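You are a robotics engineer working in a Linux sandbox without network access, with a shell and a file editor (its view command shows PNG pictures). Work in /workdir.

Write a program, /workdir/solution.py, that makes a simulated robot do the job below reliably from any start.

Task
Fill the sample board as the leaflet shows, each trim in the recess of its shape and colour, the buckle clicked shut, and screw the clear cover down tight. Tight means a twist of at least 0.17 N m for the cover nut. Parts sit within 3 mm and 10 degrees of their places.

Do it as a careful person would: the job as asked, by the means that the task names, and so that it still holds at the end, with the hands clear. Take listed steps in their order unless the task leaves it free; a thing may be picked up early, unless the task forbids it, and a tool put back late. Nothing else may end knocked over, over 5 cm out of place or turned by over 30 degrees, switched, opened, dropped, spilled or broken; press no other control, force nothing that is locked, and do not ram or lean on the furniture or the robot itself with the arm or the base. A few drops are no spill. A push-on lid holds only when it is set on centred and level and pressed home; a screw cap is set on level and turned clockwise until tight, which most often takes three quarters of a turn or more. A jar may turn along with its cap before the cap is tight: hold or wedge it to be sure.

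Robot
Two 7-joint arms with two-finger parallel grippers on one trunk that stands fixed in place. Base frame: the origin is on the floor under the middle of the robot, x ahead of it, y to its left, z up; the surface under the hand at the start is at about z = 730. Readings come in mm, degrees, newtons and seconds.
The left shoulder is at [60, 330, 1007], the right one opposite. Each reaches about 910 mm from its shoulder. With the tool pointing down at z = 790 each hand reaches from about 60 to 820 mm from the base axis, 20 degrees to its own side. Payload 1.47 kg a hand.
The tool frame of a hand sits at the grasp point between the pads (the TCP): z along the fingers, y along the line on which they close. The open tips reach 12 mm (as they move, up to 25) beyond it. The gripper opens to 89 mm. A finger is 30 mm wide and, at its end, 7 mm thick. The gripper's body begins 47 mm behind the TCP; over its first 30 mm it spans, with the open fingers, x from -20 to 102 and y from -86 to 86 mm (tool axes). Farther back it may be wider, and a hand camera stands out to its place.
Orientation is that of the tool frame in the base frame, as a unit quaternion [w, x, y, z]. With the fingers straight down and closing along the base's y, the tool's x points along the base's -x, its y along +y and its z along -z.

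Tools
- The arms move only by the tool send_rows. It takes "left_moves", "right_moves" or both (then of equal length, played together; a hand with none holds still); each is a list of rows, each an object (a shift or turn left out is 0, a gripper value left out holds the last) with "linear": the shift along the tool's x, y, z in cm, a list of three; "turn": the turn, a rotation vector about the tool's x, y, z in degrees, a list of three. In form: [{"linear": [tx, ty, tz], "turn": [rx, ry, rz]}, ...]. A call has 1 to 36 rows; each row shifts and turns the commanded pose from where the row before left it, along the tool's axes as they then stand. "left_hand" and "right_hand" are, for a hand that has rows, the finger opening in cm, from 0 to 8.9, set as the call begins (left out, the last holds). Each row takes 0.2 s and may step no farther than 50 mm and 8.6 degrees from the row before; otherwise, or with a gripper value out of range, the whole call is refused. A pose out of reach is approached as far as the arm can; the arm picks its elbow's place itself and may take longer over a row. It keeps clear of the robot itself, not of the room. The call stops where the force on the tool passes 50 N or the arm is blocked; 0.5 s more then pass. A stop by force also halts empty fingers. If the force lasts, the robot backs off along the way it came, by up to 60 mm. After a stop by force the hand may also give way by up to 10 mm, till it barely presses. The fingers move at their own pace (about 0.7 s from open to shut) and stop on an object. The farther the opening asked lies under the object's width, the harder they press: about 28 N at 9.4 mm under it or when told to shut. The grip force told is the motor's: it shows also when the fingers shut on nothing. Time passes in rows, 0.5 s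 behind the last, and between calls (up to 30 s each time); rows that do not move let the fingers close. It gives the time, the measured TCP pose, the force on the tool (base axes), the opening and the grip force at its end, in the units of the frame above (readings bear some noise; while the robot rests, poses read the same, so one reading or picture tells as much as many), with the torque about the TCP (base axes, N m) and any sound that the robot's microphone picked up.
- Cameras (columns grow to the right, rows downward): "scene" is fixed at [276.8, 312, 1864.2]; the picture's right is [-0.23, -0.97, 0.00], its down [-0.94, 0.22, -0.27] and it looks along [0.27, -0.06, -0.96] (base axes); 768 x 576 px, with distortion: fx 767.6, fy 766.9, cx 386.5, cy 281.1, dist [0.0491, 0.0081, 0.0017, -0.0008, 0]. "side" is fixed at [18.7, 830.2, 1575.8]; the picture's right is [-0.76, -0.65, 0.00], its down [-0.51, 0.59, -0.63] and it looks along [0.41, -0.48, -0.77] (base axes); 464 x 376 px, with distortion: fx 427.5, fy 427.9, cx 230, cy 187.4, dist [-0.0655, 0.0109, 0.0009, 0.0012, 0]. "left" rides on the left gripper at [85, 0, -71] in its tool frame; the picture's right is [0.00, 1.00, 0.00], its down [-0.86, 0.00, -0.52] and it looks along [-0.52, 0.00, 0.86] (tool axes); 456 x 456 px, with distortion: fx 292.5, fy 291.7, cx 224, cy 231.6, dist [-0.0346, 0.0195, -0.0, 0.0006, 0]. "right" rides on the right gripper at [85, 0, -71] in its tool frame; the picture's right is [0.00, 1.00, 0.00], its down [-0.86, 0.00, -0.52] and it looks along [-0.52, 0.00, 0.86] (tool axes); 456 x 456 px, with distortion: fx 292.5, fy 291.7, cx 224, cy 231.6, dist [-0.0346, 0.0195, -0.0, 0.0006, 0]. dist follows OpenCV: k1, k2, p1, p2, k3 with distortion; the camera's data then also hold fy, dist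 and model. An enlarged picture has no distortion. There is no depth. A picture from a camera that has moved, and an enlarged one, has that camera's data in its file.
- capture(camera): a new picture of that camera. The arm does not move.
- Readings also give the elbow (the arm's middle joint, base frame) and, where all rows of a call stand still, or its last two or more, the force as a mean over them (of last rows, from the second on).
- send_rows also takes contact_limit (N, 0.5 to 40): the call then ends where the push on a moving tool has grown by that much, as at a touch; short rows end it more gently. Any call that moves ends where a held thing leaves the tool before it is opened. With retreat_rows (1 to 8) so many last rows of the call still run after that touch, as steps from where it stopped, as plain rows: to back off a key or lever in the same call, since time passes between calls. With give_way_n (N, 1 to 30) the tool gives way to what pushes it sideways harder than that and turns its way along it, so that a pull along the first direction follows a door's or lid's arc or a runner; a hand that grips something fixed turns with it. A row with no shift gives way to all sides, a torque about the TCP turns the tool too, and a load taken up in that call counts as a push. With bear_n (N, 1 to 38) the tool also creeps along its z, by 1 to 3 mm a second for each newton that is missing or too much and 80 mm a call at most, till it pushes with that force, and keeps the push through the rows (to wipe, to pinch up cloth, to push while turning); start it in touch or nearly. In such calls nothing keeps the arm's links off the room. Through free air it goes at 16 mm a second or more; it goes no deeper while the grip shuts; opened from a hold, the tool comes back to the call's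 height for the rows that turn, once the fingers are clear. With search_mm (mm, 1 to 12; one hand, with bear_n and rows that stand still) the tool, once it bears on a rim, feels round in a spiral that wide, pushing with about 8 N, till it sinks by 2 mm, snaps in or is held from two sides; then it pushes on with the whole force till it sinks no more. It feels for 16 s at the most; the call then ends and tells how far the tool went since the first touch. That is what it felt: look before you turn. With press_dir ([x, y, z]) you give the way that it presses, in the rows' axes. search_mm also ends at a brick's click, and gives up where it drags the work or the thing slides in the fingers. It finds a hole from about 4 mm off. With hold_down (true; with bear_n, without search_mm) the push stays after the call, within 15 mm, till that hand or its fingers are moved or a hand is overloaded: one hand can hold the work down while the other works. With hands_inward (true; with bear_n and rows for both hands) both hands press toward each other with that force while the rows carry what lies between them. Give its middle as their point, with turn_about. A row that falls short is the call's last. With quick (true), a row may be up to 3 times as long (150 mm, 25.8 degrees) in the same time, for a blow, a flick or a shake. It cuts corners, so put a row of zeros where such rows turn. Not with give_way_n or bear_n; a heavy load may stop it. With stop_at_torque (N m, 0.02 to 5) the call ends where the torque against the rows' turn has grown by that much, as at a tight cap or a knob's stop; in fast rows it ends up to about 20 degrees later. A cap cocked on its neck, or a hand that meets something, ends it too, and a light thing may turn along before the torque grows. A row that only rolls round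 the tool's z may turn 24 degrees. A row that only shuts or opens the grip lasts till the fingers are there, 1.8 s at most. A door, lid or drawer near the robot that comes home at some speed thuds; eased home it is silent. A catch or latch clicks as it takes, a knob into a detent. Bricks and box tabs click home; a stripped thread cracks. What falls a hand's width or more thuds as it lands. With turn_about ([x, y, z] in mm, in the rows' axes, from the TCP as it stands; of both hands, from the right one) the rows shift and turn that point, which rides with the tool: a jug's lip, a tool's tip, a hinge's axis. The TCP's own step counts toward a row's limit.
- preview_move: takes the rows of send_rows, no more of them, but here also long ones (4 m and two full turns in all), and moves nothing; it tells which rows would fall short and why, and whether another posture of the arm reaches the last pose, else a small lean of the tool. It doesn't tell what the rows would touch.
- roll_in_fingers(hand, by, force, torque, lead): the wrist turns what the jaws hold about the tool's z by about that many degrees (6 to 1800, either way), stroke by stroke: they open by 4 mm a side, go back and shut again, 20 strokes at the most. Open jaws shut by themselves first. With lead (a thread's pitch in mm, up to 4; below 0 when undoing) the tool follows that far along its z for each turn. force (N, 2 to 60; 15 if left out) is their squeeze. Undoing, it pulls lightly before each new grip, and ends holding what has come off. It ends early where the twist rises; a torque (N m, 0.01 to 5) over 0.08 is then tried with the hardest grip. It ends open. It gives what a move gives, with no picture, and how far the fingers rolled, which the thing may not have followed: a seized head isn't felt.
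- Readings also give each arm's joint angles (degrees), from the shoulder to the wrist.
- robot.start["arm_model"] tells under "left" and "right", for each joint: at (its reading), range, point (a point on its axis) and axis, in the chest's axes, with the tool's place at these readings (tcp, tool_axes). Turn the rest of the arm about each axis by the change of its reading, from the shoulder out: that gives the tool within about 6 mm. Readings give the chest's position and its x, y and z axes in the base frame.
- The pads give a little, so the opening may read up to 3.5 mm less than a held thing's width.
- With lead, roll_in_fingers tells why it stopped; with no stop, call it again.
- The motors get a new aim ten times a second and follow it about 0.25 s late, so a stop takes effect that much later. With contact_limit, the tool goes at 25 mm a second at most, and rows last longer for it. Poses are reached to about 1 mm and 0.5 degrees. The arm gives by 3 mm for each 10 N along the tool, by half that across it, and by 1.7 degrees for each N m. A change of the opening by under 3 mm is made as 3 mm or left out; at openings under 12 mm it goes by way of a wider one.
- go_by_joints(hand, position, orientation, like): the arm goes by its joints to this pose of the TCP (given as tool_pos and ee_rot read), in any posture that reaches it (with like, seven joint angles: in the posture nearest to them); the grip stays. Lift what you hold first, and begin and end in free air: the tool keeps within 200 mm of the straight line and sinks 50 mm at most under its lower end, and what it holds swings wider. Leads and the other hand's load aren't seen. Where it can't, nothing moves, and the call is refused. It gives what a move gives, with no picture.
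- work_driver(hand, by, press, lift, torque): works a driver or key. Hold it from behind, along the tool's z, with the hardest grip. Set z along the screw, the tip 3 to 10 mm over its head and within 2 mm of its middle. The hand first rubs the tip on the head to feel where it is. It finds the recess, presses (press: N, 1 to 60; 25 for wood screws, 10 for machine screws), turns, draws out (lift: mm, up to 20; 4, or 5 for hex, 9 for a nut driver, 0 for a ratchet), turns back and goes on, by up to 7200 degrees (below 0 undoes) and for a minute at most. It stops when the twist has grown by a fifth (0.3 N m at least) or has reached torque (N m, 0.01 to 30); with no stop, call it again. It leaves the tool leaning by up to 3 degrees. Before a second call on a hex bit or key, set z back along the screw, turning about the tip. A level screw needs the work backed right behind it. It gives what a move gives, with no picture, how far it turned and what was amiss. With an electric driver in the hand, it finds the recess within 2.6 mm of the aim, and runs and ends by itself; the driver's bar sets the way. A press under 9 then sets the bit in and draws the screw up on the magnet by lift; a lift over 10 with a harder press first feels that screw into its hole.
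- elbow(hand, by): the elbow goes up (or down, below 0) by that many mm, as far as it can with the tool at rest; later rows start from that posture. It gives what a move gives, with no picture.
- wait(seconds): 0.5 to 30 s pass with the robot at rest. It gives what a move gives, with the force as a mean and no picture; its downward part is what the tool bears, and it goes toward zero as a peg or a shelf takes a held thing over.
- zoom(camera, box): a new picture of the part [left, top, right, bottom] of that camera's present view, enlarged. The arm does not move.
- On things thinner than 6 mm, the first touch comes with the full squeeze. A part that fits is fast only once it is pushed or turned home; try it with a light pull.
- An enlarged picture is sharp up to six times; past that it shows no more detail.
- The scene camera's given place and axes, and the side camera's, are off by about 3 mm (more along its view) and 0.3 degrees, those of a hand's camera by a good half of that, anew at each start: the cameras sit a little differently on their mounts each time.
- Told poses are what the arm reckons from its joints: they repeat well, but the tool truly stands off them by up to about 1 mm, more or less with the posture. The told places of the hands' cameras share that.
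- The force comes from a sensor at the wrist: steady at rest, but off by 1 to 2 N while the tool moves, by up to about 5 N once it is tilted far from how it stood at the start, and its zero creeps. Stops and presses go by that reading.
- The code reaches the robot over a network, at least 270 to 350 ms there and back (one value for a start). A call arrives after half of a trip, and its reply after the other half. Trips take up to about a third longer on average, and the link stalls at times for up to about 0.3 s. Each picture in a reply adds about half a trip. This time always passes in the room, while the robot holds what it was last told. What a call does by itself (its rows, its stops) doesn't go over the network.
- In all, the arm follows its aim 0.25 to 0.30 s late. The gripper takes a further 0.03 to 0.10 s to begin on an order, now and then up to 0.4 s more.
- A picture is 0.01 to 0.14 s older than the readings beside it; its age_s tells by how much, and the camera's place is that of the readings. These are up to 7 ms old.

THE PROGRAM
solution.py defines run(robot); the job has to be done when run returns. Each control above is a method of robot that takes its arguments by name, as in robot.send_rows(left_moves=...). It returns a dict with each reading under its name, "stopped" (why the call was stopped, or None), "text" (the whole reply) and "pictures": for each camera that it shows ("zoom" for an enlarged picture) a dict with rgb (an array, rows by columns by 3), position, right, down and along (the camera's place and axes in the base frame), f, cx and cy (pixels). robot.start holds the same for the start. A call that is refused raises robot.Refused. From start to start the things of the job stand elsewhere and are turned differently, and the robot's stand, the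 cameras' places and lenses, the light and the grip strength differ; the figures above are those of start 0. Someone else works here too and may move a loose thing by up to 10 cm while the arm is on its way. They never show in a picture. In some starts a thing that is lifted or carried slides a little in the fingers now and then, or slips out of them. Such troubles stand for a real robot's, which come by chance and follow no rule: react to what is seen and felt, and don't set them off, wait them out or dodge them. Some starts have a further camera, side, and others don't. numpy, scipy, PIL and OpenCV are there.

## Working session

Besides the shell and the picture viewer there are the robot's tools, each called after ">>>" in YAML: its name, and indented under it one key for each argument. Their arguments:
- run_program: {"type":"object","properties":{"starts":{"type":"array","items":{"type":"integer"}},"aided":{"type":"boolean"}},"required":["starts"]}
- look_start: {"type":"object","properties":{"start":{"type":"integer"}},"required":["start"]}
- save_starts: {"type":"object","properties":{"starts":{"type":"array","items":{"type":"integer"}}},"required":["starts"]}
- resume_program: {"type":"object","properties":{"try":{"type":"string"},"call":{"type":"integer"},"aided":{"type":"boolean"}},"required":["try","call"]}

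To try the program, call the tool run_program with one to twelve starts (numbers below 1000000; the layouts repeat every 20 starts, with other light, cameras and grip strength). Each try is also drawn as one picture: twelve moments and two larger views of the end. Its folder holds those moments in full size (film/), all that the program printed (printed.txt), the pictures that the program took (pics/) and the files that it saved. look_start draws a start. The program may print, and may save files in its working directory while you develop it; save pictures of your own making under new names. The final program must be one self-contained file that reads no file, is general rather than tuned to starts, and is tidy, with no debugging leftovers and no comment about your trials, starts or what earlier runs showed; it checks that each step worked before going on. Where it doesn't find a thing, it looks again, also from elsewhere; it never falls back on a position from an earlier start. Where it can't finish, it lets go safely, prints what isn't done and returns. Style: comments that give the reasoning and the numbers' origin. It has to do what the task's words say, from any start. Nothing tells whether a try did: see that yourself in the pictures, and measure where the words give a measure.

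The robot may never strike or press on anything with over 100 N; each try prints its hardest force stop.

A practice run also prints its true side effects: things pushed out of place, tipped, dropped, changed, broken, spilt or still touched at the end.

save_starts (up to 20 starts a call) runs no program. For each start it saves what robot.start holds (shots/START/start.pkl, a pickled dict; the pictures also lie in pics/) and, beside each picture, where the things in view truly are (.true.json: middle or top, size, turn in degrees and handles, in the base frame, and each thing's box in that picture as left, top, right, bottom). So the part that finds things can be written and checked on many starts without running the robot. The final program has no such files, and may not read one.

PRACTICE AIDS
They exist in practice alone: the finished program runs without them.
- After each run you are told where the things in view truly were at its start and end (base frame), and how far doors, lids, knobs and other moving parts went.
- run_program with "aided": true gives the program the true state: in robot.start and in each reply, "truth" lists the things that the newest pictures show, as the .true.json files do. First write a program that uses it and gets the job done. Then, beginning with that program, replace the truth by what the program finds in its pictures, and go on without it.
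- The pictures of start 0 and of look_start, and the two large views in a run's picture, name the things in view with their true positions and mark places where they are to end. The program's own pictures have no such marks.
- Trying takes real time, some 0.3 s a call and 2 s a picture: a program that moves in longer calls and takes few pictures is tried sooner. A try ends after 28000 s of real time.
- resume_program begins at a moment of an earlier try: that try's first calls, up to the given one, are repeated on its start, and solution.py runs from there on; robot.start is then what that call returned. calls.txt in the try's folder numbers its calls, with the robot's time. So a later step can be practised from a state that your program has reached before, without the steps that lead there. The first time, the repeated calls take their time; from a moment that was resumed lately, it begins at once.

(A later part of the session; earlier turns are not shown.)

>>> run_program:
  starts: [115,116,117,118,119,120,121,122,123,124,125,126]

```text
start 115: the program ran to its end; ended at 4241 s after 2255 calls; force stops 0; side effects: none; picture: runs/038_start115/film.png
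truly, at the start (base frame, mm): sample rope lock middle [322.0, 101.0, 736.0], turned -75.0 degrees; sample rope lock middle [443.0, -285.0, 736.0], turned 173.0 degrees; sample rope lock middle [804.0, -116.0, 736.0], turned 84.0 degrees; sample rope lock middle [367.0, 207.0, 736.0], turned 65.0 degrees; sample rope lock middle [336.0, -69.0, 736.0], turned 164.0 degrees; narrow ladder buckle middle [495.0, -100.0, 753.0], turned -90.0 degrees; medium ladder buckle middle [495.0, -160.0, 753.0], turned -90.0 degrees; wide ladder buckle middle [495.0, -25.0, 753.0], turned -90.0 degrees; narrow strap ring middle [560.0, -15.0, 752.0], turned -90.0 degrees; medium strap ring middle [560.0, -160.0, 752.0], turned -90.0 degrees; wide strap ring middle [560.0, -85.0, 752.0], turned -90.0 degrees; barrel toggle middle [665.0, -41.0, 743.0], turned -117.0 degrees; barrel toggle middle [461.0, -290.0, 754.0], turned -78.0 degrees; barrel toggle middle [355.0, 103.0, 743.0], turned 153.0 degrees; buckle socket middle [379.0, -188.0, 737.0], turned 18.0 degrees; board cover middle [455.0, 555.0, 743.0], turned -110.0 degrees
truly, at the end (base frame, mm): sample rope lock middle [345.0, 370.0, 736.0], turned -37.0 degrees; sample rope lock middle [589.0, 250.0, 748.0], turned -90.0 degrees; sample rope lock middle [589.0, 201.0, 748.0], turned -90.0 degrees; sample rope lock middle [588.0, 151.0, 748.0], turned -90.0 degrees; sample rope lock middle [588.0, 100.0, 748.0], turned -90.0 degrees; narrow ladder buckle middle [495.0, -100.0, 753.0], turned -90.0 degrees; medium ladder buckle middle [495.0, -160.0, 753.0], turned -90.0 degrees; wide ladder buckle middle [527.0, 233.0, 746.0], turned -90.0 degrees; narrow strap ring middle [527.0, 178.0, 745.0], turned -90.0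 degrees; medium strap ring middle [527.0, 138.0, 745.0], turned -90.0 degrees; wide strap ring middle [527.0, 89.0, 745.0], turned -90.0 degrees; barrel toggle middle [457.0, 304.0, 755.0], turned 91.0 degrees; barrel toggle middle [457.0, 266.0, 755.0], turned 90.0 degrees; barrel toggle middle [457.0, 228.0, 755.0], turned 91.0 degrees; buckle socket middle [379.0, -188.0, 737.0], turned 18.0 degrees; board cover middle [455.0, 555.0, 743.0], turned -110.0 degrees

start 116: the program ran to its end; ended at 1483 s after 749 calls; force stops 0; side effects: none; picture: runs/038_start116/film.png
truly, at the start (base frame, mm): sample rope lock middle [402.0, 90.0, 736.0], turned 130.0 degrees; sample rope lock middle [408.0, -206.0, 736.0], turned -21.0 degrees; sample rope lock middle [445.0, -18.0, 736.0], turned 3.0 degrees; sample rope lock middle [543.0, -243.0, 736.0], turned -114.0 degrees; sample rope lock middle [478.0, -133.0, 736.0], turned -78.0 degrees; narrow ladder buckle middle [545.0, -50.0, 753.0], turned -90.0 degrees; medium ladder buckle middle [545.0, -110.0, 753.0], turned -90.0 degrees; wide ladder buckle middle [545.0, 25.0, 753.0], turned -90.0 degrees; narrow strap ring middle [610.0, 35.0, 752.0], turned -90.0 degrees; medium strap ring middle [610.0, -110.0, 752.0], turned -90.0 degrees; wide strap ring middle [610.0, -35.0, 752.0], turned -90.0 degrees; barrel toggle middle [362.0, -57.0, 743.0], turned -168.0 degrees; barrel toggle middle [413.0, 22.0, 743.0], turned 122.0 degrees; barrel toggle middle [596.0, -170.0, 737.0], turned -170.0 degrees; buckle socket middle [375.0, -112.0, 737.0], turned -12.0 degrees; board cover middle [544.0, 570.0, 743.0], turned -6.0 degrees
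truly, at the end (base frame, mm): sample rope lock middle [638.0, 352.0, 748.0], turned -90.0 degrees; sample rope lock middle [638.0, 302.0, 748.0], turned -91.0 degrees; sample rope lock middle [637.0, 252.0, 748.0], turned -90.0 degrees; sample rope lock middle [638.0, 201.0, 748.0], turned -91.0 degrees; sample rope lock middle [637.0, 151.0, 748.0], turned -91.0 degrees; narrow ladder buckle middle [576.0, 371.0, 746.0], turned -90.0 degrees; medium ladder buckle middle [576.0, 332.0, 746.0], turned -90.0 degrees; wide ladder buckle middle [576.0, 285.0, 746.0], turned -90.0 degrees; narrow strap ring middle [576.0, 230.0, 745.0], turned -91.0 degrees; medium strap ring middle [576.0, 189.0, 745.0], turned -90.0 degrees; wide strap ring middle [576.0, 141.0, 745.0], turned -90.0 degrees; barrel toggle middle [506.0, 357.0, 755.0], turned 89.0 degrees; barrel toggle middle [506.0, 319.0, 755.0], turned 90.0 degrees; barrel toggle middle [506.0, 281.0, 755.0], turned 88.0 degrees; buckle socket middle [505.0, 210.0, 749.0], turned 0.0 degrees; board cover middle [564.0, 252.0, 783.0], turned -90.0 degrees

start 117: the program ran to its end; ended at 1583 s after 777 calls; force stops 0; side effects: none; picture: runs/038_start117/film.png
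truly, at the start (base frame, mm): sample rope lock middle [401.0, 318.0, 736.0], turned -146.0 degrees; sample rope lock middle [550.0, -283.0, 736.0], turned -2.0 degrees; sample rope lock middle [405.0, -286.0, 736.0], turned -69.0 degrees; sample rope lock middle [469.0, -52.0, 736.0], turned -137.0 degrees; sample rope lock middle [381.0, -28.0, 736.0], turned 88.0 degrees; narrow ladder buckle middle [545.0, -100.0, 753.0], turned -90.0 degrees; medium ladder buckle middle [545.0, -160.0, 753.0], turned -90.0 degrees; wide ladder buckle middle [545.0, -25.0, 753.0], turned -90.0 degrees; narrow strap ring middle [610.0, -15.0, 752.0], turned -90.0 degrees; medium strap ring middle [610.0, -160.0, 752.0], turned -90.0 degrees; wide strap ring middle [610.0, -85.0, 752.0], turned -90.0 degrees; barrel toggle middle [715.0, 270.0, 756.0], turned -59.0 degrees; barrel toggle middle [441.0, -148.0, 743.0], turned 80.0 degrees; barrel toggle middle [711.0, 162.0, 743.0], turned 50.0 degrees; buckle socket middle [373.0, -188.0, 737.0], turned 21.0 degrees; board cover middle [526.0, 533.0, 742.0], turned -29.0 degrees
truly, at the end (base frame, mm): sample rope lock middle [634.0, 298.0, 748.0], turned -89.0 degrees; sample rope lock middle [635.0, 249.0, 748.0], turned -90.0 degrees; sample rope lock middle [635.0, 198.0, 748.0], turned -90.0 degrees; sample rope lock middle [636.0, 149.0, 748.0], turned -90.0 degrees; sample rope lock middle [634.0, 98.0, 748.0], turned -90.0 degrees; narrow ladder buckle middle [573.0, 316.0, 746.0], turned -90.0 degrees; medium ladder buckle middle [573.0, 279.0, 746.0], turned -90.0 degrees; wide ladder buckle middle [574.0, 232.0, 746.0], turned -90.0 degrees; narrow strap ring middle [573.0, 176.0, 745.0], turned -90.0 degrees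; medium strap ring middle [574.0, 136.0, 745.0], turned -93.0 degrees; wide strap ring middle [574.0, 87.0, 745.0], turned -90.0 degrees; barrel toggle middle [504.0, 302.0, 755.0], turned -90.0 degrees; barrel toggle middle [503.0, 264.0, 755.0], turned -88.0 degrees; barrel toggle middle [503.0, 227.0, 755.0], turned -90.0 degrees; buckle socket middle [504.0, 156.0, 749.0], turned 0.0 degrees; board cover middle [561.0, 198.0, 783.0], turned -90.0 degrees

start 118: the program ran to its end; ended at 1510 s after 756 calls; force stops 0; side effects: none; picture: runs/038_start118/film.png
truly, at the start (base frame, mm): sample rope lock middle [243.0, 197.0, 736.0], turned 7.0 degrees; sample rope lock middle [234.0, 72.0, 736.0], turned 140.0 degrees; sample rope lock middle [235.0, -236.0, 736.0], turned 50.0 degrees; sample rope lock middle [315.0, -77.0, 736.0], turned 63.0 degrees; sample rope lock middle [351.0, -255.0, 736.0], turned -29.0 degrees; narrow ladder buckle middle [395.0, -50.0, 753.0], turned -90.0 degrees; medium ladder buckle middle [395.0, -110.0, 753.0], turned -90.0 degrees; wide ladder buckle middle [395.0, 25.0, 753.0], turned -90.0 degrees; narrow strap ring middle [460.0, 35.0, 752.0], turned -90.0 degrees; medium strap ring middle [460.0, -110.0, 752.0], turned -90.0 degrees; wide strap ring middle [460.0, -35.0, 752.0], turned -90.0 degrees; barrel toggle middle [576.0, -86.0, 743.0], turned -140.0 degrees; barrel toggle middle [310.0, 64.0, 743.0], turned -145.0 degrees; barrel toggle middle [298.0, -110.0, 743.0], turned 76.0 degrees; buckle socket middle [239.0, -110.0, 737.0], turned 7.0 degrees; board cover middle [377.0, 565.0, 743.0], turned -2.0 degrees
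truly, at the end (base frame, mm): sample rope lock middle [487.0, 350.0, 748.0], turned -90.0 degrees; sample rope lock middle [488.0, 300.0, 748.0], turned -90.0 degrees; sample rope lock middle [487.0, 250.0, 748.0], turned -90.0 degrees; sample rope lock middle [487.0, 199.0, 748.0], turned -91.0 degrees; sample rope lock middle [486.0, 151.0, 748.0], turned -91.0 degrees; narrow ladder buckle middle [427.0, 368.0, 746.0], turned -90.0 degrees; medium ladder buckle middle [426.0, 331.0, 746.0], turned -90.0 degrees; wide ladder buckle middle [426.0, 283.0, 746.0], turned -90.0 degrees; narrow strap ring middle [425.0, 228.0, 745.0], turned -91.0 degrees; medium strap ring middle [426.0, 188.0, 745.0], turned -90.0 degrees; wide strap ring middle [425.0, 139.0, 745.0], turned -90.0 degrees; barrel toggle middle [356.0, 354.0, 755.0], turned 92.0 degrees; barrel toggle middle [356.0, 316.0, 755.0], turned 89.0 degrees; barrel toggle middle [356.0, 279.0, 755.0], turned -91.0 degrees; buckle socket middle [355.0, 209.0, 749.0], turned 0.0 degrees; board cover middle [414.0, 250.0, 783.0], turned -90.0 degrees

start 119: the program ran to its end; ended at 1315 s after 689 calls; force stops 0; side effects: none; picture: runs/038_start119/film.png
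truly, at the start (base frame, mm): sample rope lock middle [385.0, -75.0, 736.0], turned -40.0 degrees; sample rope lock middle [366.0, 23.0, 736.0], turned -92.0 degrees; sample rope lock middle [302.0, -47.0, 736.0], turned -95.0 degrees; sample rope lock middle [287.0, -222.0, 736.0], turned 150.0 degrees; sample rope lock middle [305.0, 158.0, 736.0], turned 130.0 degrees; narrow ladder buckle middle [470.0, -97.0, 753.0], turned -84.0 degrees; medium ladder buckle middle [476.0, -157.0, 753.0], turned -84.0 degrees; wide ladder buckle middle [462.0, -23.0, 753.0], turned -84.0 degrees; narrow strap ring middle [525.0, -6.0, 752.0], turned -84.0 degrees; medium strap ring middle [541.0, -150.0, 752.0], turned -84.0 degrees; wide strap ring middle [533.0, -76.0, 752.0], turned -84.0 degrees; barrel toggle middle [248.0, 72.0, 743.0], turned 67.0 degrees; barrel toggle middle [309.0, -36.0, 754.0], turned 21.0 degrees; barrel toggle middle [343.0, -197.0, 743.0], turned -49.0 degrees; buckle socket middle [286.0, -112.0, 737.0], turned 18.0 degrees; board cover middle [424.0, 612.0, 743.0], turned 66.0 degrees
truly, at the end (base frame, mm): sample rope lock middle [536.0, 348.0, 748.0], turned -90.0 degrees; sample rope lock middle [536.0, 299.0, 748.0], turned -89.0 degrees; sample rope lock middle [537.0, 249.0, 748.0], turned -89.0 degrees; sample rope lock middle [536.0, 198.0, 748.0], turned -90.0 degrees; sample rope lock middle [537.0, 148.0, 748.0], turned -90.0 degrees; narrow ladder buckle middle [473.0, 366.0, 746.0], turned -90.0 degrees; medium ladder buckle middle [475.0, 328.0, 746.0], turned -90.0 degrees; wide ladder buckle middle [475.0, 281.0, 746.0], turned -90.0 degrees; narrow strap ring middle [475.0, 226.0, 745.0], turned -90.0 degrees;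 medium strap ring middle [475.0, 185.0, 745.0], turned -89.0 degrees; wide strap ring middle [476.0, 137.0, 745.0], turned -90.0 degrees; barrel toggle middle [404.0, 352.0, 755.0], turned -89.0 degrees; barrel toggle middle [404.0, 313.0, 755.0], turned -89.0 degrees; barrel toggle middle [405.0, 276.0, 755.0], turned -88.0 degrees; buckle socket middle [405.0, 205.0, 749.0], turned 0.0 degrees; board cover middle [463.0, 247.0, 783.0], turned 91.0 degrees

start 120: the program ran to its end; ended at 1469 s after 756 calls; force stops 0; side effects: none; picture: runs/038_start120/film.png
truly, at the start (base frame, mm): sample rope lock middle [346.0, 138.0, 736.0], turned -75.0 degrees; sample rope lock middle [406.0, 9.0, 736.0], turned 149.0 degrees; sample rope lock middle [334.0, 34.0, 736.0], turned -130.0 degrees; sample rope lock middle [524.0, -184.0, 736.0], turned 56.0 degrees; sample rope lock middle [738.0, 49.0, 736.0], turned 119.0 degrees; narrow ladder buckle middle [508.0, -7.0, 753.0], turned -88.0 degrees; medium ladder buckle middle [510.0, -67.0, 753.0], turned -88.0 degrees; wide ladder buckle middle [506.0, 68.0, 753.0], turned -88.0 degrees; narrow strap ring middle [571.0, 80.0, 752.0], turned -88.0 degrees; medium strap ring middle [575.0, -65.0, 752.0], turned -88.0 degrees; wide strap ring middle [573.0, 10.0, 752.0], turned -88.0 degrees; barrel toggle middle [443.0, -93.0, 743.0], turned -92.0 degrees; barrel toggle middle [312.0, 226.0, 743.0], turned 136.0 degrees; barrel toggle middle [367.0, -145.0, 743.0], turned 98.0 degrees; buckle socket middle [396.0, -76.0, 737.0], turned 11.0 degrees; board cover middle [539.0, 604.0, 743.0], turned 3.0 degrees
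truly, at the end (base frame, mm): sample rope lock middle [587.0, 400.0, 748.0], turned -90.0 degrees; sample rope lock middle [588.0, 351.0, 748.0], turned -90.0 degrees; sample rope lock middle [588.0, 301.0, 748.0], turned -89.0 degrees; sample rope lock middle [588.0, 250.0, 748.0], turned -90.0 degrees; sample rope lock middle [588.0, 200.0, 748.0], turned -90.0 degrees; narrow ladder buckle middle [526.0, 418.0, 746.0], turned -89.0 degrees; medium ladder buckle middle [525.0, 380.0, 746.0], turned -89.0 degrees; wide ladder buckle middle [526.0, 334.0, 746.0], turned -89.0 degrees; narrow strap ring middle [527.0, 278.0, 745.0], turned -90.0 degrees; medium strap ring middle [527.0, 238.0, 745.0], turned -90.0 degrees; wide strap ring middle [527.0, 189.0, 745.0], turned -89.0 degrees; barrel toggle middle [455.0, 404.0, 755.0], turned 90.0 degrees; barrel toggle middle [456.0, 366.0, 755.0], turned 89.0 degrees; barrel toggle middle [456.0, 328.0, 755.0], turned 90.0 degrees; buckle socket middle [456.0, 258.0, 749.0], turned 0.0 degrees; board cover middle [514.0, 299.0, 783.0], turned 90.0 degrees

start 121: the program ran to its end; ended at 1374 s after 732 calls; force stops 0; side effects: none; picture: runs/038_start121/film.png
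truly, at the start (base frame, mm): sample rope lock middle [226.0, -8.0, 736.0], turned 114.0 degrees; sample rope lock middle [346.0, -264.0, 736.0], turned 96.0 degrees; sample rope lock middle [316.0, -168.0, 736.0], turned -29.0 degrees; sample rope lock middle [262.0, -337.0, 736.0], turned -152.0 degrees; sample rope lock middle [299.0, -57.0, 736.0], turned 68.0 degrees; narrow ladder buckle middle [417.0, -152.0, 753.0], turned -87.0 degrees; medium ladder buckle middle [420.0, -212.0, 753.0], turned -87.0 degrees; wide ladder buckle middle [412.0, -77.0, 753.0], turned -87.0 degrees; narrow strap ring middle [476.0, -63.0, 752.0], turned -87.0 degrees; medium strap ring middle [485.0, -208.0, 752.0], turned -87.0 degrees; wide strap ring middle [481.0, -133.0, 752.0], turned -87.0 degrees; barrel toggle middle [252.0, -137.0, 743.0], turned -36.0 degrees; barrel toggle middle [322.0, -27.0, 743.0], turned -14.0 degrees; barrel toggle middle [316.0, -239.0, 743.0], turned -150.0 degrees; buckle socket middle [244.0, -168.0, 737.0], turned 7.0 degrees; board cover middle [379.0, 447.0, 743.0], turned 3.0 degrees
truly, at the end (base frame, mm): sample rope lock middle [487.0, 250.0, 748.0], turned -89.0 degrees; sample rope lock middle [488.0, 200.0, 748.0], turned -91.0 degrees; sample rope lock middle [488.0, 150.0, 748.0], turned -89.0 degrees; sample rope lock middle [488.0, 100.0, 748.0], turned -90.0 degrees; sample rope lock middle [488.0, 50.0, 748.0], turned -89.0 degrees; narrow ladder buckle middle [426.0, 268.0, 746.0], turned -90.0 degrees; medium ladder buckle middle [426.0, 230.0, 746.0], turned -89.0 degrees; wide ladder buckle middle [426.0, 183.0, 746.0], turned -90.0 degrees; narrow strap ring middle [427.0, 128.0, 745.0], turned -89.0 degrees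; medium strap ring middle [427.0, 88.0, 745.0], turned -90.0 degrees; wide strap ring middle [427.0, 40.0, 745.0], turned -90.0 degrees; barrel toggle middle [357.0, 254.0, 755.0], turned -90.0 degrees; barrel toggle middle [356.0, 216.0, 755.0], turned -90.0 degrees; barrel toggle middle [356.0, 178.0, 755.0], turned 90.0 degrees; buckle socket middle [357.0, 108.0, 749.0], turned 0.0 degrees; board cover middle [414.0, 149.0, 783.0], turned 90.0 degrees

start 122: the program ran to its end; ended at 1316 s after 679 calls; force stops 0; side effects: none; picture: runs/038_start122/film.png
truly, at the start (base frame, mm): sample rope lock middle [261.0, -213.0, 736.0], turned 34.0 degrees; sample rope lock middle [223.0, 212.0, 736.0], turned 153.0 degrees; sample rope lock middle [250.0, -35.0, 736.0], turned -179.0 degrees; sample rope lock middle [247.0, 97.0, 736.0], turned 161.0 degrees; sample rope lock middle [316.0, -100.0, 736.0], turned -66.0 degrees; narrow ladder buckle middle [402.0, -58.0, 753.0], turned -85.0 degrees; medium ladder buckle middle [407.0, -117.0, 753.0], turned -85.0 degrees; wide ladder buckle middle [396.0, 17.0, 753.0], turned -85.0 degrees; narrow strap ring middle [460.0, 32.0, 752.0], turned -85.0 degrees; medium strap ring middle [472.0, -112.0, 752.0], turned -85.0 degrees; wide strap ring middle [466.0, -38.0, 752.0], turned -85.0 degrees; barrel toggle middle [567.0, -89.0, 743.0], turned -72.0 degrees; barrel toggle middle [590.0, -168.0, 743.0], turned 56.0 degrees; barrel toggle middle [339.0, -202.0, 743.0], turned -142.0 degrees; buckle socket middle [238.0, -114.0, 737.0], turned -18.0 degrees; board cover middle [414.0, 539.0, 743.0], turned 5.0 degrees
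truly, at the end (base frame, mm): sample rope lock middle [487.0, 350.0, 748.0], turned -90.0 degrees; sample rope lock middle [487.0, 300.0, 748.0], turned -90.0 degrees; sample rope lock middle [487.0, 250.0, 748.0], turned -90.0 degrees; sample rope lock middle [487.0, 201.0, 748.0], turned -90.0 degrees; sample rope lock middle [486.0, 150.0, 748.0], turned -91.0 degrees; narrow ladder buckle middle [426.0, 368.0, 746.0], turned -90.0 degrees; medium ladder buckle middle [426.0, 329.0, 746.0], turned -90.0 degrees; wide ladder buckle middle [426.0, 283.0, 746.0], turned -90.0 degrees; narrow strap ring middle [425.0, 227.0, 745.0], turned -90.0 degrees; medium strap ring middle [426.0, 188.0, 745.0], turned -90.0 degrees; wide strap ring middle [425.0, 139.0, 745.0], turned -90.0 degrees; barrel toggle middle [356.0, 354.0, 755.0], turned -90.0 degrees; barrel toggle middle [356.0, 316.0, 755.0], turned -89.0 degrees; barrel toggle middle [355.0, 278.0, 755.0], turned 90.0 degrees; buckle socket middle [355.0, 208.0, 749.0], turned 0.0 degrees; board cover middle [414.0, 250.0, 783.0], turned 90.0 degrees

start 123: the program ran to its end; ended at 1332 s after 702 calls; force stops 0; side effects: none; picture: runs/038_start123/film.png
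truly, at the start (base frame, mm): sample rope lock middle [480.0, -216.0, 736.0], turned 80.0 degrees; sample rope lock middle [361.0, -212.0, 736.0], turned 128.0 degrees; sample rope lock middle [223.0, 120.0, 736.0], turned 125.0 degrees; sample rope lock middle [275.0, -242.0, 736.0], turned 48.0 degrees; sample rope lock middle [240.0, 24.0, 736.0], turned 55.0 degrees; narrow ladder buckle middle [394.0, -40.0, 753.0], turned -94.0 degrees; medium ladder buckle middle [390.0, -100.0, 753.0], turned -94.0 degrees; wide ladder buckle middle [399.0, 34.0, 753.0], turned -94.0 degrees; narrow strap ring middle [464.0, 40.0, 752.0], turned -94.0 degrees; medium strap ring middle [454.0, -105.0, 752.0], turned -94.0 degrees; wide strap ring middle [460.0, -30.0, 752.0], turned -94.0 degrees; barrel toggle middle [256.0, -10.0, 743.0], turned -154.0 degrees; barrel toggle middle [613.0, -92.0, 743.0], turned -45.0 degrees; barrel toggle middle [580.0, 53.0, 743.0], turned -180.0 degrees; buckle socket middle [247.0, -130.0, 737.0], turned -14.0 degrees; board cover middle [421.0, 539.0, 743.0], turned -7.0 degrees
truly, at the end (base frame, mm): sample rope lock middle [487.0, 352.0, 748.0], turned -90.0 degrees; sample rope lock middle [488.0, 302.0, 748.0], turned -89.0 degrees; sample rope lock middle [488.0, 252.0, 748.0], turned -90.0 degrees; sample rope lock middle [488.0, 201.0, 748.0], turned -90.0 degrees; sample rope lock middle [488.0, 152.0, 748.0], turned -89.0 degrees; narrow ladder buckle middle [426.0, 370.0, 746.0], turned -89.0 degrees; medium ladder buckle middle [426.0, 331.0, 746.0], turned -89.0 degrees; wide ladder buckle middle [425.0, 285.0, 746.0], turned -90.0 degrees; narrow strap ring middle [426.0, 230.0, 745.0], turned -90.0 degrees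; medium strap ring middle [426.0, 190.0, 745.0], turned -90.0 degrees; wide strap ring middle [427.0, 140.0, 745.0], turned -90.0 degrees; barrel toggle middle [355.0, 356.0, 755.0], turned 90.0 degrees; barrel toggle middle [355.0, 317.0, 755.0], turned -92.0 degrees; barrel toggle middle [356.0, 279.0, 755.0], turned 91.0 degrees; buckle socket middle [356.0, 210.0, 749.0], turned 0.0 degrees; board cover middle [415.0, 252.0, 783.0], turned -90.0 degrees

start 124: the program ran to its end; ended at 1921 s after 950 calls; force stops 0; side effects: none; picture: runs/038_start124/film.png
truly, at the start (base frame, mm): sample rope lock middle [402.0, 140.0, 736.0], turned -158.0 degrees; sample rope lock middle [759.0, -118.0, 736.0], turned 90.0 degrees; sample rope lock middle [398.0, -37.0, 736.0], turned -20.0 degrees; sample rope lock middle [375.0, 33.0, 736.0], turned 88.0 degrees; sample rope lock middle [540.0, -222.0, 736.0], turned 86.0 degrees; narrow ladder buckle middle [545.0, -50.0, 753.0], turned -90.0 degrees; medium ladder buckle middle [545.0, -110.0, 753.0], turned -90.0 degrees; wide ladder buckle middle [545.0, 25.0, 753.0], turned -90.0 degrees; narrow strap ring middle [610.0, 35.0, 752.0], turned -90.0 degrees; medium strap ring middle [610.0, -110.0, 752.0], turned -90.0 degrees; wide strap ring middle [610.0, -35.0, 752.0], turned -90.0 degrees; barrel toggle middle [465.0, 32.0, 743.0], turned -106.0 degrees; barrel toggle middle [390.0, 83.0, 743.0], turned 50.0 degrees; barrel toggle middle [496.0, -79.0, 743.0], turned -99.0 degrees; buckle socket middle [420.0, -154.0, 737.0], turned 16.0 degrees; board cover middle [584.0, 568.0, 743.0], turned 1.0 degrees
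truly, at the end (base frame, mm): sample rope lock middle [639.0, 368.0, 748.0], turned -91.0 degrees; sample rope lock middle [638.0, 318.0, 748.0], turned -91.0 degrees; sample rope lock middle [638.0, 269.0, 748.0], turned -91.0 degrees; sample rope lock middle [638.0, 219.0, 748.0], turned -91.0 degrees; sample rope lock middle [636.0, 169.0, 748.0], turned -91.0 degrees; narrow ladder buckle middle [577.0, 388.0, 746.0], turned -90.0 degrees; medium ladder buckle middle [577.0, 349.0, 746.0], turned -90.0 degrees; wide ladder buckle middle [577.0, 302.0, 746.0], turned -90.0 degrees; narrow strap ring middle [576.0, 247.0, 745.0], turned -91.0 degrees; medium strap ring middle [576.0, 207.0, 745.0], turned -91.0 degrees; wide strap ring middle [575.0, 159.0, 745.0], turned -90.0 degrees; barrel toggle middle [507.0, 374.0, 755.0], turned 89.0 degrees; barrel toggle middle [507.0, 336.0, 755.0], turned -91.0 degrees; barrel toggle middle [507.0, 298.0, 755.0], turned -92.0 degrees; buckle socket middle [506.0, 227.0, 749.0], turned -1.0 degrees; board cover middle [565.0, 269.0, 783.0], turned 90.0 degrees

start 125: the program ran to its end; ended at 1430 s after 719 calls; force stops 0; side effects: none; picture: runs/038_start125/film.png
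truly, at the start (base frame, mm): sample rope lock middle [361.0, -44.0, 736.0], turned -135.0 degrees; sample rope lock middle [326.0, 63.0, 736.0], turned -172.0 degrees; sample rope lock middle [367.0, -134.0, 736.0], turned 176.0 degrees; sample rope lock middle [347.0, -328.0, 736.0], turned 75.0 degrees; sample rope lock middle [598.0, -341.0, 736.0], turned -168.0 degrees; narrow ladder buckle middle [476.0, -148.0, 753.0], turned -89.0 degrees; medium ladder buckle middle [477.0, -208.0, 753.0], turned -89.0 degrees; wide ladder buckle middle [476.0, -73.0, 753.0], turned -89.0 degrees; narrow strap ring middle [541.0, -62.0, 752.0], turned -89.0 degrees; medium strap ring middle [542.0, -207.0, 752.0], turned -89.0 degrees; wide strap ring middle [541.0, -132.0, 752.0], turned -89.0 degrees; barrel toggle middle [672.0, 177.0, 743.0], turned 80.0 degrees; barrel toggle middle [678.0, 98.0, 743.0], turned 117.0 degrees; barrel toggle middle [679.0, -237.0, 743.0], turned 79.0 degrees; buckle socket middle [334.0, -211.0, 737.0], turned 1.0 degrees; board cover middle [486.0, 461.0, 743.0], turned -15.0 degrees
truly, at the end (base frame, mm): sample rope lock middle [589.0, 252.0, 748.0], turned -90.0 degrees; sample rope lock middle [589.0, 202.0, 748.0], turned -90.0 degrees; sample rope lock middle [589.0, 152.0, 748.0], turned -90.0 degrees; sample rope lock middle [589.0, 103.0, 748.0], turned -90.0 degrees; sample rope lock middle [589.0, 53.0, 748.0], turned -90.0 degrees; narrow ladder buckle middle [527.0, 270.0, 746.0], turned -89.0 degrees; medium ladder buckle middle [527.0, 232.0, 746.0], turned -89.0 degrees; wide ladder buckle middle [527.0, 185.0, 746.0], turned -89.0 degrees; narrow strap ring middle [527.0, 130.0, 745.0], turned -90.0 degrees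; medium strap ring middle [528.0, 90.0, 745.0], turned -90.0 degrees; wide strap ring middle [528.0, 41.0, 745.0], turned -89.0 degrees; barrel toggle middle [457.0, 255.0, 755.0], turned -88.0 degrees; barrel toggle middle [457.0, 217.0, 755.0], turned 89.0 degrees; barrel toggle middle [458.0, 179.0, 755.0], turned 90.0 degrees; buckle socket middle [458.0, 110.0, 749.0], turned 0.0 degrees; board cover middle [516.0, 151.0, 783.0], turned -90.0 degrees

start 126: the program ran to its end; ended at 1741 s after 843 calls; force stops 0; side effects: none; picture: runs/038_start126/film.png
truly, at the start (base frame, mm): sample rope lock middle [339.0, -37.0, 736.0], turned 124.0 degrees; sample rope lock middle [362.0, -398.0, 736.0], turned -85.0 degrees; sample rope lock middle [392.0, -133.0, 736.0], turned -89.0 degrees; sample rope lock middle [444.0, -255.0, 736.0], turned -104.0 degrees; sample rope lock middle [523.0, -359.0, 736.0], turned -11.0 degrees; narrow ladder buckle middle [531.0, -199.0, 753.0], turned -89.0 degrees; medium ladder buckle middle [531.0, -259.0, 753.0], turned -89.0 degrees; wide ladder buckle middle [530.0, -124.0, 753.0], turned -89.0 degrees; narrow strap ring middle [594.0, -113.0, 752.0], turned -89.0 degrees; medium strap ring middle [596.0, -258.0, 752.0], turned -89.0 degrees; wide strap ring middle [595.0, -183.0, 752.0], turned -89.0 degrees; barrel toggle middle [331.0, -245.0, 757.0], turned -143.0 degrees; barrel toggle middle [304.0, -119.0, 743.0], turned 79.0 degrees; barrel toggle middle [670.0, -159.0, 755.0], turned 40.0 degrees; buckle socket middle [324.0, -230.0, 737.0], turned -8.0 degrees; board cover middle [553.0, 429.0, 743.0], turned 0.0 degrees
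truly, at the end (base frame, mm): sample rope lock middle [589.0, 200.0, 748.0], turned -90.0 degrees; sample rope lock middle [590.0, 151.0, 748.0], turned -90.0 degrees; sample rope lock middle [589.0, 101.0, 748.0], turned -90.0 degrees; sample rope lock middle [590.0, 50.0, 748.0], turned -90.0 degrees; sample rope lock middle [589.0, 0.0, 748.0], turned -91.0 degrees; narrow ladder buckle middle [528.0, 218.0, 746.0], turned -90.0 degrees; medium ladder buckle middle [527.0, 181.0, 746.0], turned -90.0 degrees; wide ladder buckle middle [528.0, 133.0, 746.0], turned -90.0 degrees; narrow strap ring middle [527.0, 78.0, 745.0], turned -90.0 degrees; medium strap ring middle [527.0, 38.0, 745.0], turned -90.0 degrees; wide strap ring middle [527.0, -11.0, 745.0], turned -89.0 degrees; barrel toggle middle [457.0, 204.0, 755.0], turned -92.0 degrees; barrel toggle middle [457.0, 166.0, 755.0], turned -91.0 degrees; barrel toggle middle [457.0, 128.0, 755.0], turned 88.0 degrees; buckle socket middle [457.0, 58.0, 749.0], turned 0.0 degrees; board cover middle [516.0, 99.0, 783.0], turned 90.0 degrees
```

```bash
cd /workdir; cat dev/su.sh; for s in 115 116 117 118 119 120 121 122 123 124 125 126; do echo "== $s"; grep -v '^ *$' runs/038_start$s/printed.txt | uniq -c | cut -c1-160 | head -30; done
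```

```text
#!/bin/bash
# per thing: counts of setback kinds
for f in /workdir/runs/$1*/log.txt; do echo "== $(basename $(dirname $f))"; grep "PRINT" $f | sed -E 's/^ *([0-9]+) +[0-9]+ !! PRINT (Setback with the )?/\1|/' | awk -F'|' '{k=$2; if(!(k in n)){o[++m]=k; f[k]=$1} n[k]++} END{for(i=1;i<=m;i++) print f[o[i]], n[o[i]]"x", o[i]}' | grep -vE "^[0-9]+ 1x .*has slipped" | sed -E 's/: the [0-9a-z ]*(lock|ring|buckle|socket|plug|toggle|nut) (is|has)/: \2/' | cut -c1-130; grep "force on the tool passed" $f | cut -c1-120; done
== 115
      5 Setback with the blue rope lock: the blue rope lock is not where it was.
      1 Setback with the red rope lock: the red rope lock is not where it was.
      7 Setback with the white rope lock: the white rope lock is not where it was.
      1 Setback with the white rope lock: the white rope lock is where no hand can get at it.
      3 Setback with the white rope lock: the white rope lock is not where it was.
      1 Setback with the white rope lock: the white rope lock is out of reach.
      1 Setback with the 25 mm ladder buckle: the 25 mm ladder buckle is not where it was.
      1 Setback with the 25 mm ladder buckle: the white rope lock is not where it was.
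     10 Setback with the 25 mm ladder buckle: the 25 mm ladder buckle is not where it was.
     12 Setback with the 20 mm ladder buckle: the 20 mm ladder buckle is not where it was.
      4 Setback with the buckle socket: the buckle socket is not where it was.
      1 Setback with the buckle socket: the buckle socket is where no hand can get at it.
      2 Setback with the buckle socket: the buckle socket is not where it was.
      5 Setback with the buckle socket: the buckle socket is where no hand can get at it.
      1 Setback with the pink toggle: the pink toggle is not where it was.
      1 Setback with the pink toggle: the pink toggle is where no hand can get at it.
      1 Setback with the purple toggle: the purple toggle is not where it was.
      1 Not done: white rope lock, 25 mm ladder buckle, 20 mm ladder buckle, buckle socket, buckle plug, cover, far cover nut, near cover nut.
== 116
      1 Setback with the orange toggle: the orange toggle is not where it was.
      1 The board is filled and its cover is tight.
== 117
      1 Setback with the blue rope lock: the blue rope lock has slipped.
      1 The board is filled and its cover is tight.
== 118
      1 Setback with the yellow rope lock: the yellow rope lock is not where it was.
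      1 Setback with the 25 mm ladder buckle: the 25 mm ladder buckle has slipped.
      1 The board is filled and its cover is tight.
== 119
      1 The board is filled and its cover is tight.
== 120
      1 Setback with the 38 mm strap ring: the 38 mm strap ring has slipped.
      1 The board is filled and its cover is tight.
== 121
      1 Setback with the blue rope lock: the blue rope lock has slipped.
      1 The board is filled and its cover is tight.
== 122
      1 The board is filled and its cover is tight.
== 123
      1 Setback with the 25 mm ladder buckle: the fingers met something beside the 25 mm ladder buckle.
      1 The board is filled and its cover is tight.
== 124
      1 Setback with the blue rope lock: the blue rope lock has slipped.
      1 Setback with the blue rope lock: the blue rope lock is not where it was.
      1 Setback with the yellow rope lock: the yellow rope lock has slipped.
      1 Setback with the 38 mm strap ring: the 38 mm strap ring has slipped.
      1 Setback with the 25 mm strap ring: the 25 mm strap ring has slipped.
      1 Setback with the 38 mm ladder buckle: the 38 mm ladder buckle has slipped.
      1 Setback with the pink toggle: the pink toggle has slipped.
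      1 The board is filled and its cover is tight.
== 125
      1 The board is filled and its cover is tight.
== 126
      1 Setback with the pink toggle: the pink toggle is not where it was.
      1 The board is filled and its cover is tight.
```

View /workdir/runs/038_start115/film.png

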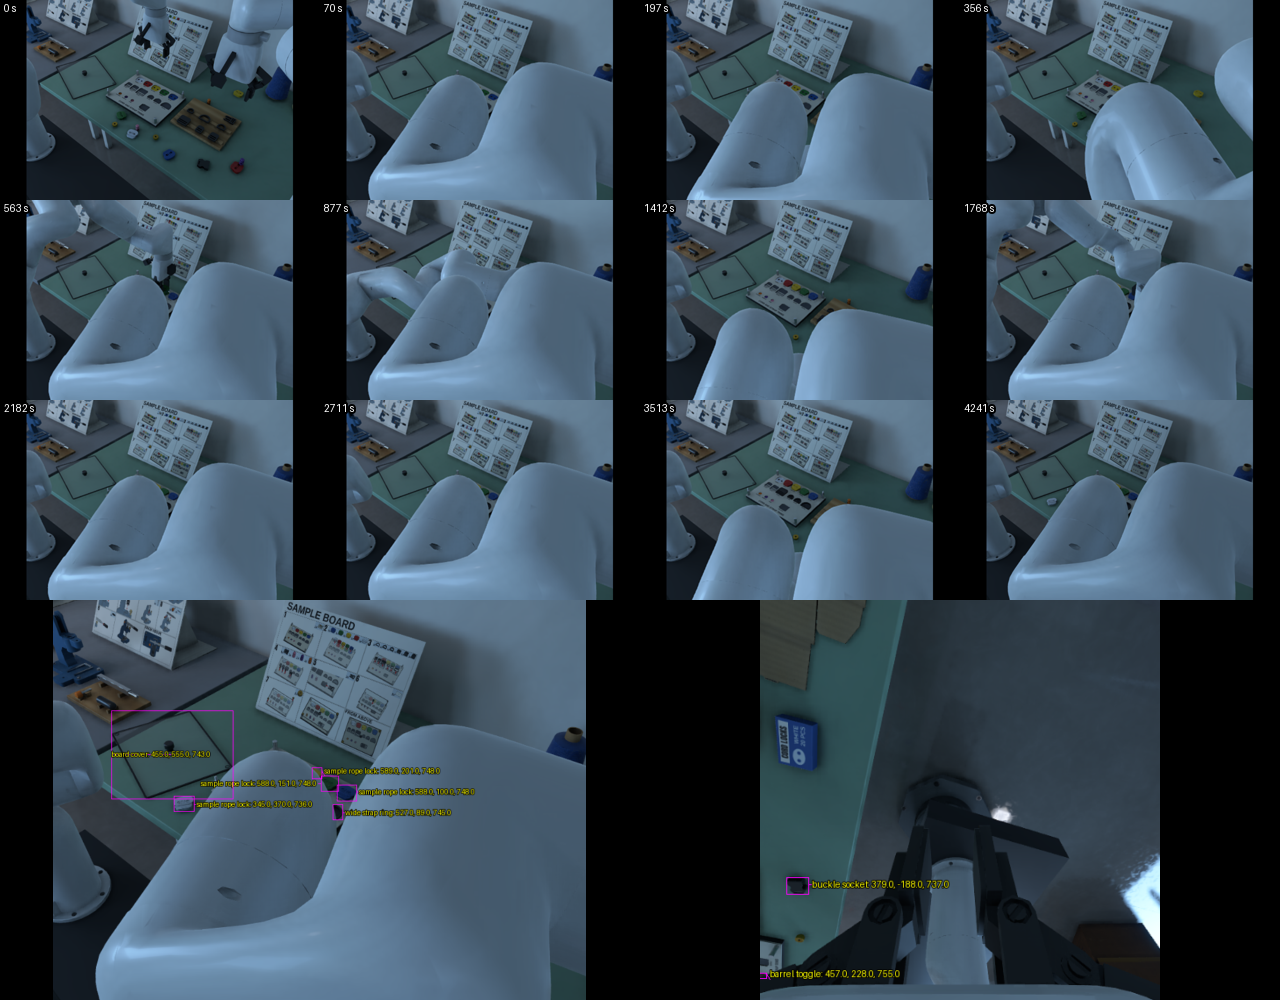

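```bash
cd /workdir && head -70 runs/038_start115/log.txt | cut -c1-220
```

```text
   2     0 cal left 0.99 [1.2  1.15 0.97]
   5     6 cal right 1.0 [ 2.52  0.62 -3.51]
  15    12 recheck lost [] board False
  15    12 survey None missing ['blue rope lock', 'green rope lock', 'yellow rope lock', 'red rope lock', 'white rope lock', '38 mm strap ring', '25 mm strap ring', '20 mm strap ring', '38 mm ladder buckle', '25 mm ladde
  24    12 survey [519.11 196.36   0.  ] yaw -89.9 tilt 0.0 missing ['green rope lock', 'red rope lock', '25 mm ladder buckle', 'buckle socket', 'pink toggle', 'purple toggle', 'far cover nut', 'near cover nut'] sup [0.4
  27    42 set out left [-16. 478. 320. 180.  -0.   0.] [ 13.  -0.   3. 104.   0.  77.   0.]
  37    56 board [515.14 200.54   0.91] yaw -89.9 tilt 0.0 sup [0.9, 0.96] view 8
  37    56 true up [-0.35 -0.01 -0.  ]
  48    67 recheck lost [] board False
  48    67 survey None missing ['blue rope lock', 'green rope lock', 'yellow rope lock', 'red rope lock', 'white rope lock', '38 mm strap ring', '25 mm strap ring', '20 mm strap ring', '38 mm ladder buckle', '25 mm ladde
  57    67 survey [519.12 196.38   0.  ] yaw -90.0 tilt 0.0 missing ['green rope lock', 'red rope lock', '25 mm ladder buckle', '20 mm ladder buckle', 'buckle socket', 'pink toggle', 'purple toggle', 'far cover nut', 'ne
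  57    67 !! mere look blue rope lock [ 388.38 -560.28   -0.  ] yaw 93.9 tilt 0.0
  58    94 set out right [-35. 400. 320. 180.  -0.  -0.] [-34. -16.  -1. 119.  -0.  76.   0.]
  67   116 !! SETBACK in locate the blue rope lock is not where it was sup [0.15, 0.3, 0.3, 0.31] view 14
  67   116 !! PRINT Setback with the blue rope lock: the blue rope lock is not where it was.
  78   131 recheck lost ['yellow rope lock', 'white rope lock', '38 mm strap ring', '25 mm strap ring', '20 mm strap ring', '38 mm ladder buckle', 'orange toggle', 'buckle plug', 'cover'] board False
  78   131 survey None missing ['blue rope lock', 'green rope lock', 'yellow rope lock', 'red rope lock', 'white rope lock', '38 mm strap ring', '25 mm strap ring', '20 mm strap ring', '38 mm ladder buckle', '25 mm ladde
  87   131 survey [519.11 196.37   0.  ] yaw -90.0 tilt 0.0 missing ['blue rope lock', 'green rope lock', 'red rope lock', '25 mm ladder buckle', '20 mm ladder buckle', 'pink toggle', 'purple toggle', 'far cover nut', 'n
  87   131 !! guess blue rope lock [ 391.5 -528.     0. ] yaw 0.0 tilt 0.0
  87   131 !! mere look blue rope lock [ 391.5 -528.     0. ] yaw 0.0 tilt 0.0
  88   158 set out right [-31. 386. 320. 180.   0.   0.] [-31. -18.  -0. 121.  -0.  77.   0.]
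  97   180 !! SETBACK in locate the blue rope lock is not where it was sup [0.19, 0.31, 0.31, 0.32] view 20
  97   180 !! PRINT Setback with the blue rope lock: the blue rope lock is not where it was.
 109   199 recheck lost ['yellow rope lock', 'white rope lock', '38 mm strap ring', '25 mm strap ring', '20 mm strap ring', '38 mm ladder buckle', 'buckle socket', 'orange toggle', 'buckle plug', 'cover'] board False
 109   199 survey None missing ['blue rope lock', 'green rope lock', 'yellow rope lock', 'red rope lock', 'white rope lock', '38 mm strap ring', '25 mm strap ring', '20 mm strap ring', '38 mm ladder buckle', '25 mm ladde
 118   199 survey [519.11 196.37   0.  ] yaw -90.0 tilt 0.0 missing ['blue rope lock', 'green rope lock', 'red rope lock', '25 mm ladder buckle', '20 mm ladder buckle', 'pink toggle', 'purple toggle', 'far cover nut', 'n
 118   199 !! guess blue rope lock [592.64  96.43  12.  ] yaw -90.0 tilt 0.0
 120   229 set out left [-24. 540. 320. 180.  -0.   0.] [23. 12.  1. 88. -0. 80.  0.]
 124   237   track [-4.    4.33  0.53] -0.06 sup [0.76] view 24
 128   250 !! SETBACK in locate the blue rope lock is not where it was sup [0.16, 0.43, 0.43, 0.43] view 26
 128   250 !! PRINT Setback with the blue rope lock: the blue rope lock is not where it was.
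 139   266 recheck lost ['yellow rope lock', 'white rope lock', '38 mm strap ring', '25 mm strap ring', '20 mm strap ring', '38 mm ladder buckle', 'buckle socket', 'orange toggle', 'buckle plug', 'cover'] board False
 139   266 survey None missing ['blue rope lock', 'green rope lock', 'yellow rope lock', 'red rope lock', 'white rope lock', '38 mm strap ring', '25 mm strap ring', '20 mm strap ring', '38 mm ladder buckle', '25 mm ladde
 148   266 survey [519.09 196.38   0.  ] yaw -89.9 tilt 0.0 missing ['blue rope lock', 'green rope lock', 'red rope lock', '25 mm ladder buckle', '20 mm ladder buckle', 'buckle socket', 'pink toggle', 'purple toggle', 'f
 148   266 !! guess blue rope lock [ 375.  -533.5    0. ] yaw 0.0 tilt 0.0
 148   266 !! mere look blue rope lock [ 375.  -533.5    0. ] yaw 0.0 tilt 0.0
 149   290 set out right [-33. 380. 320. 180.  -0.  -0.] [-32. -20.  -1. 123.  -0.  76.   0.]
 160   313 !! SETBACK in locate the blue rope lock is not where it was sup [0.16, 0.27, 0.29, 0.37] view 32
 160   313 !! PRINT Setback with the blue rope lock: the blue rope lock is not where it was.
 171   330 recheck lost ['yellow rope lock', 'white rope lock', '38 mm strap ring', '25 mm strap ring', '20 mm strap ring', '38 mm ladder buckle', 'orange toggle', 'buckle plug', 'cover'] board False
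 171   330 survey None missing ['blue rope lock', 'green rope lock', 'yellow rope lock', 'red rope lock', 'white rope lock', '38 mm strap ring', '25 mm strap ring', '20 mm strap ring', '38 mm ladder buckle', '25 mm ladde
 180   330 survey [519.09 196.37   0.  ] yaw -89.9 tilt 0.0 missing ['green rope lock', 'red rope lock', '25 mm ladder buckle', '20 mm ladder buckle', 'buckle socket', 'pink toggle', 'purple toggle', 'far cover nut', 'ne
 180   330 !! mere look blue rope lock [ 389.37 -565.45   -0.  ] yaw 3.4 tilt 0.0
 181   356 set out right [-35. 405. 320. 180.  -0.   0.] [-35. -14.  -1. 118.  -0.  76.   0.]
 191   378 !! SETBACK in locate the blue rope lock is not where it was sup [0.14, 0.3, 0.31, 0.36] view 38
 191   378 !! PRINT Setback with the blue rope lock: the blue rope lock is not where it was.
 203   396 recheck lost ['yellow rope lock', 'white rope lock', '38 mm strap ring', '25 mm strap ring', '20 mm strap ring', '38 mm ladder buckle', 'orange toggle', 'buckle plug', 'cover'] board False
 203   396 survey None missing ['blue rope lock', 'green rope lock', 'yellow rope lock', 'red rope lock', 'white rope lock', '38 mm strap ring', '25 mm strap ring', '20 mm strap ring', '38 mm ladder buckle', '25 mm ladde
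 212   396 survey [519.09 196.36   0.  ] yaw -90.0 tilt 0.0 missing ['blue rope lock', 'green rope lock', 'red rope lock', '25 mm ladder buckle', '20 mm ladder buckle', 'buckle socket', 'pink toggle', 'purple toggle', 'f
 212   396 !! guess blue rope lock None
 213   422 set out left [ 20. 400. 320. 180.  -0.   0.] [-20. -15.  -0. 119.   0.  76.  -0.]
 218   425 survey [519.09 196.36   0.  ] yaw -90.0 tilt 0.0 missing ['blue rope lock', 'red rope lock', '25 mm ladder buckle', '20 mm ladder buckle', 'buckle socket', 'pink toggle', 'purple toggle', 'far cover nut', 'nea
 218   425 !! guess blue rope lock None
 223   432 survey [519.09 196.36   0.  ] yaw -90.0 tilt 0.0 missing ['blue rope lock', 'red rope lock', '25 mm ladder buckle', '20 mm ladder buckle', 'buckle socket', 'purple toggle', 'near cover nut'] sup [0.31, 0.0, 0.
 223   432 !! guess blue rope lock None
 228   439 survey [519.09 196.36   0.  ] yaw -90.0 tilt 0.0 missing ['red rope lock', '25 mm ladder buckle', '20 mm ladder buckle', 'purple toggle'] sup [0.0, 0.3, 0.28, 0.72] view 43
 232   456 set out right [ 44. 382. 320. 180.   0.   0.] [ 43. -19.   1. 122.   0.  77.  -0.]
 236   463  locate blue rope lock [335.56 -70.23   0.39] yaw 163.8 tilt 0.0 moved [-0.84 -1.02  0.39]  sup [0.1, 0.19, 0.77, 0.78] view 45
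 240   470  take blue rope lock right rough polar [ 43. 379.  25. 270.  -0.  -0.] gap 55 43.3 42.8 27.9 N held [-0.29 -0.05 25.14] F [-0.1  0.3  0. ] sup [0.89] view 46
 244   479   lower [ 0.13 -0.38  0.06] -0.2 F [-0.1  0.   0.2]
 246   482  aside [345. -30.   0.] yaw 121.5 tilt 0.0
 251   499 set out left [-51. 460. 320. 180.   0.  -0.] [ 48.  -4.   2. 108.   0.  76.  -0.]
 255   506  locate blue rope lock [346.26 -28.27   0.59] yaw 120.8 tilt 0.0 moved [1.01 1.41 0.59]  sup [0.1, 0.19, 0.79, 0.81] view 48
 259   518  take blue rope lock left square polar [-51. 459.  30.  81.   0.  -0.] gap 48 42.1 41.5 28.0 N held [ 6.7   0.   29.64] F [ 0.4  0.5 -0.1] sup [0.89] view 49
 262   526   track [-3.59  4.26  1.08] -0.03 sup [0.8] view 50
 263   526   hold [0.49 0.01 0.01] [-0.12  0.09  0.2 ]  sup [0.8] view 51
 265   532   lower [ 0.06 -0.3  -0.14] -0.2 F [-0.1  0.6  0.3]
 270   539   track [-0.25  0.01 -0.43] 0.0 sup [0.75] view 53
 270   539 SEATED blue rope lock [ 0.26 -0.34 -0.54] yaw -0.8 tilt 1.3  sup [0.76, 0.76] view 53
 274   547  locate green rope lock [367.95 207.38   0.14] yaw 64.5 tilt 0.0 moved [0.77 1.61 0.14]  sup [0.1, 0.17, 0.76, 0.77] view 55
```

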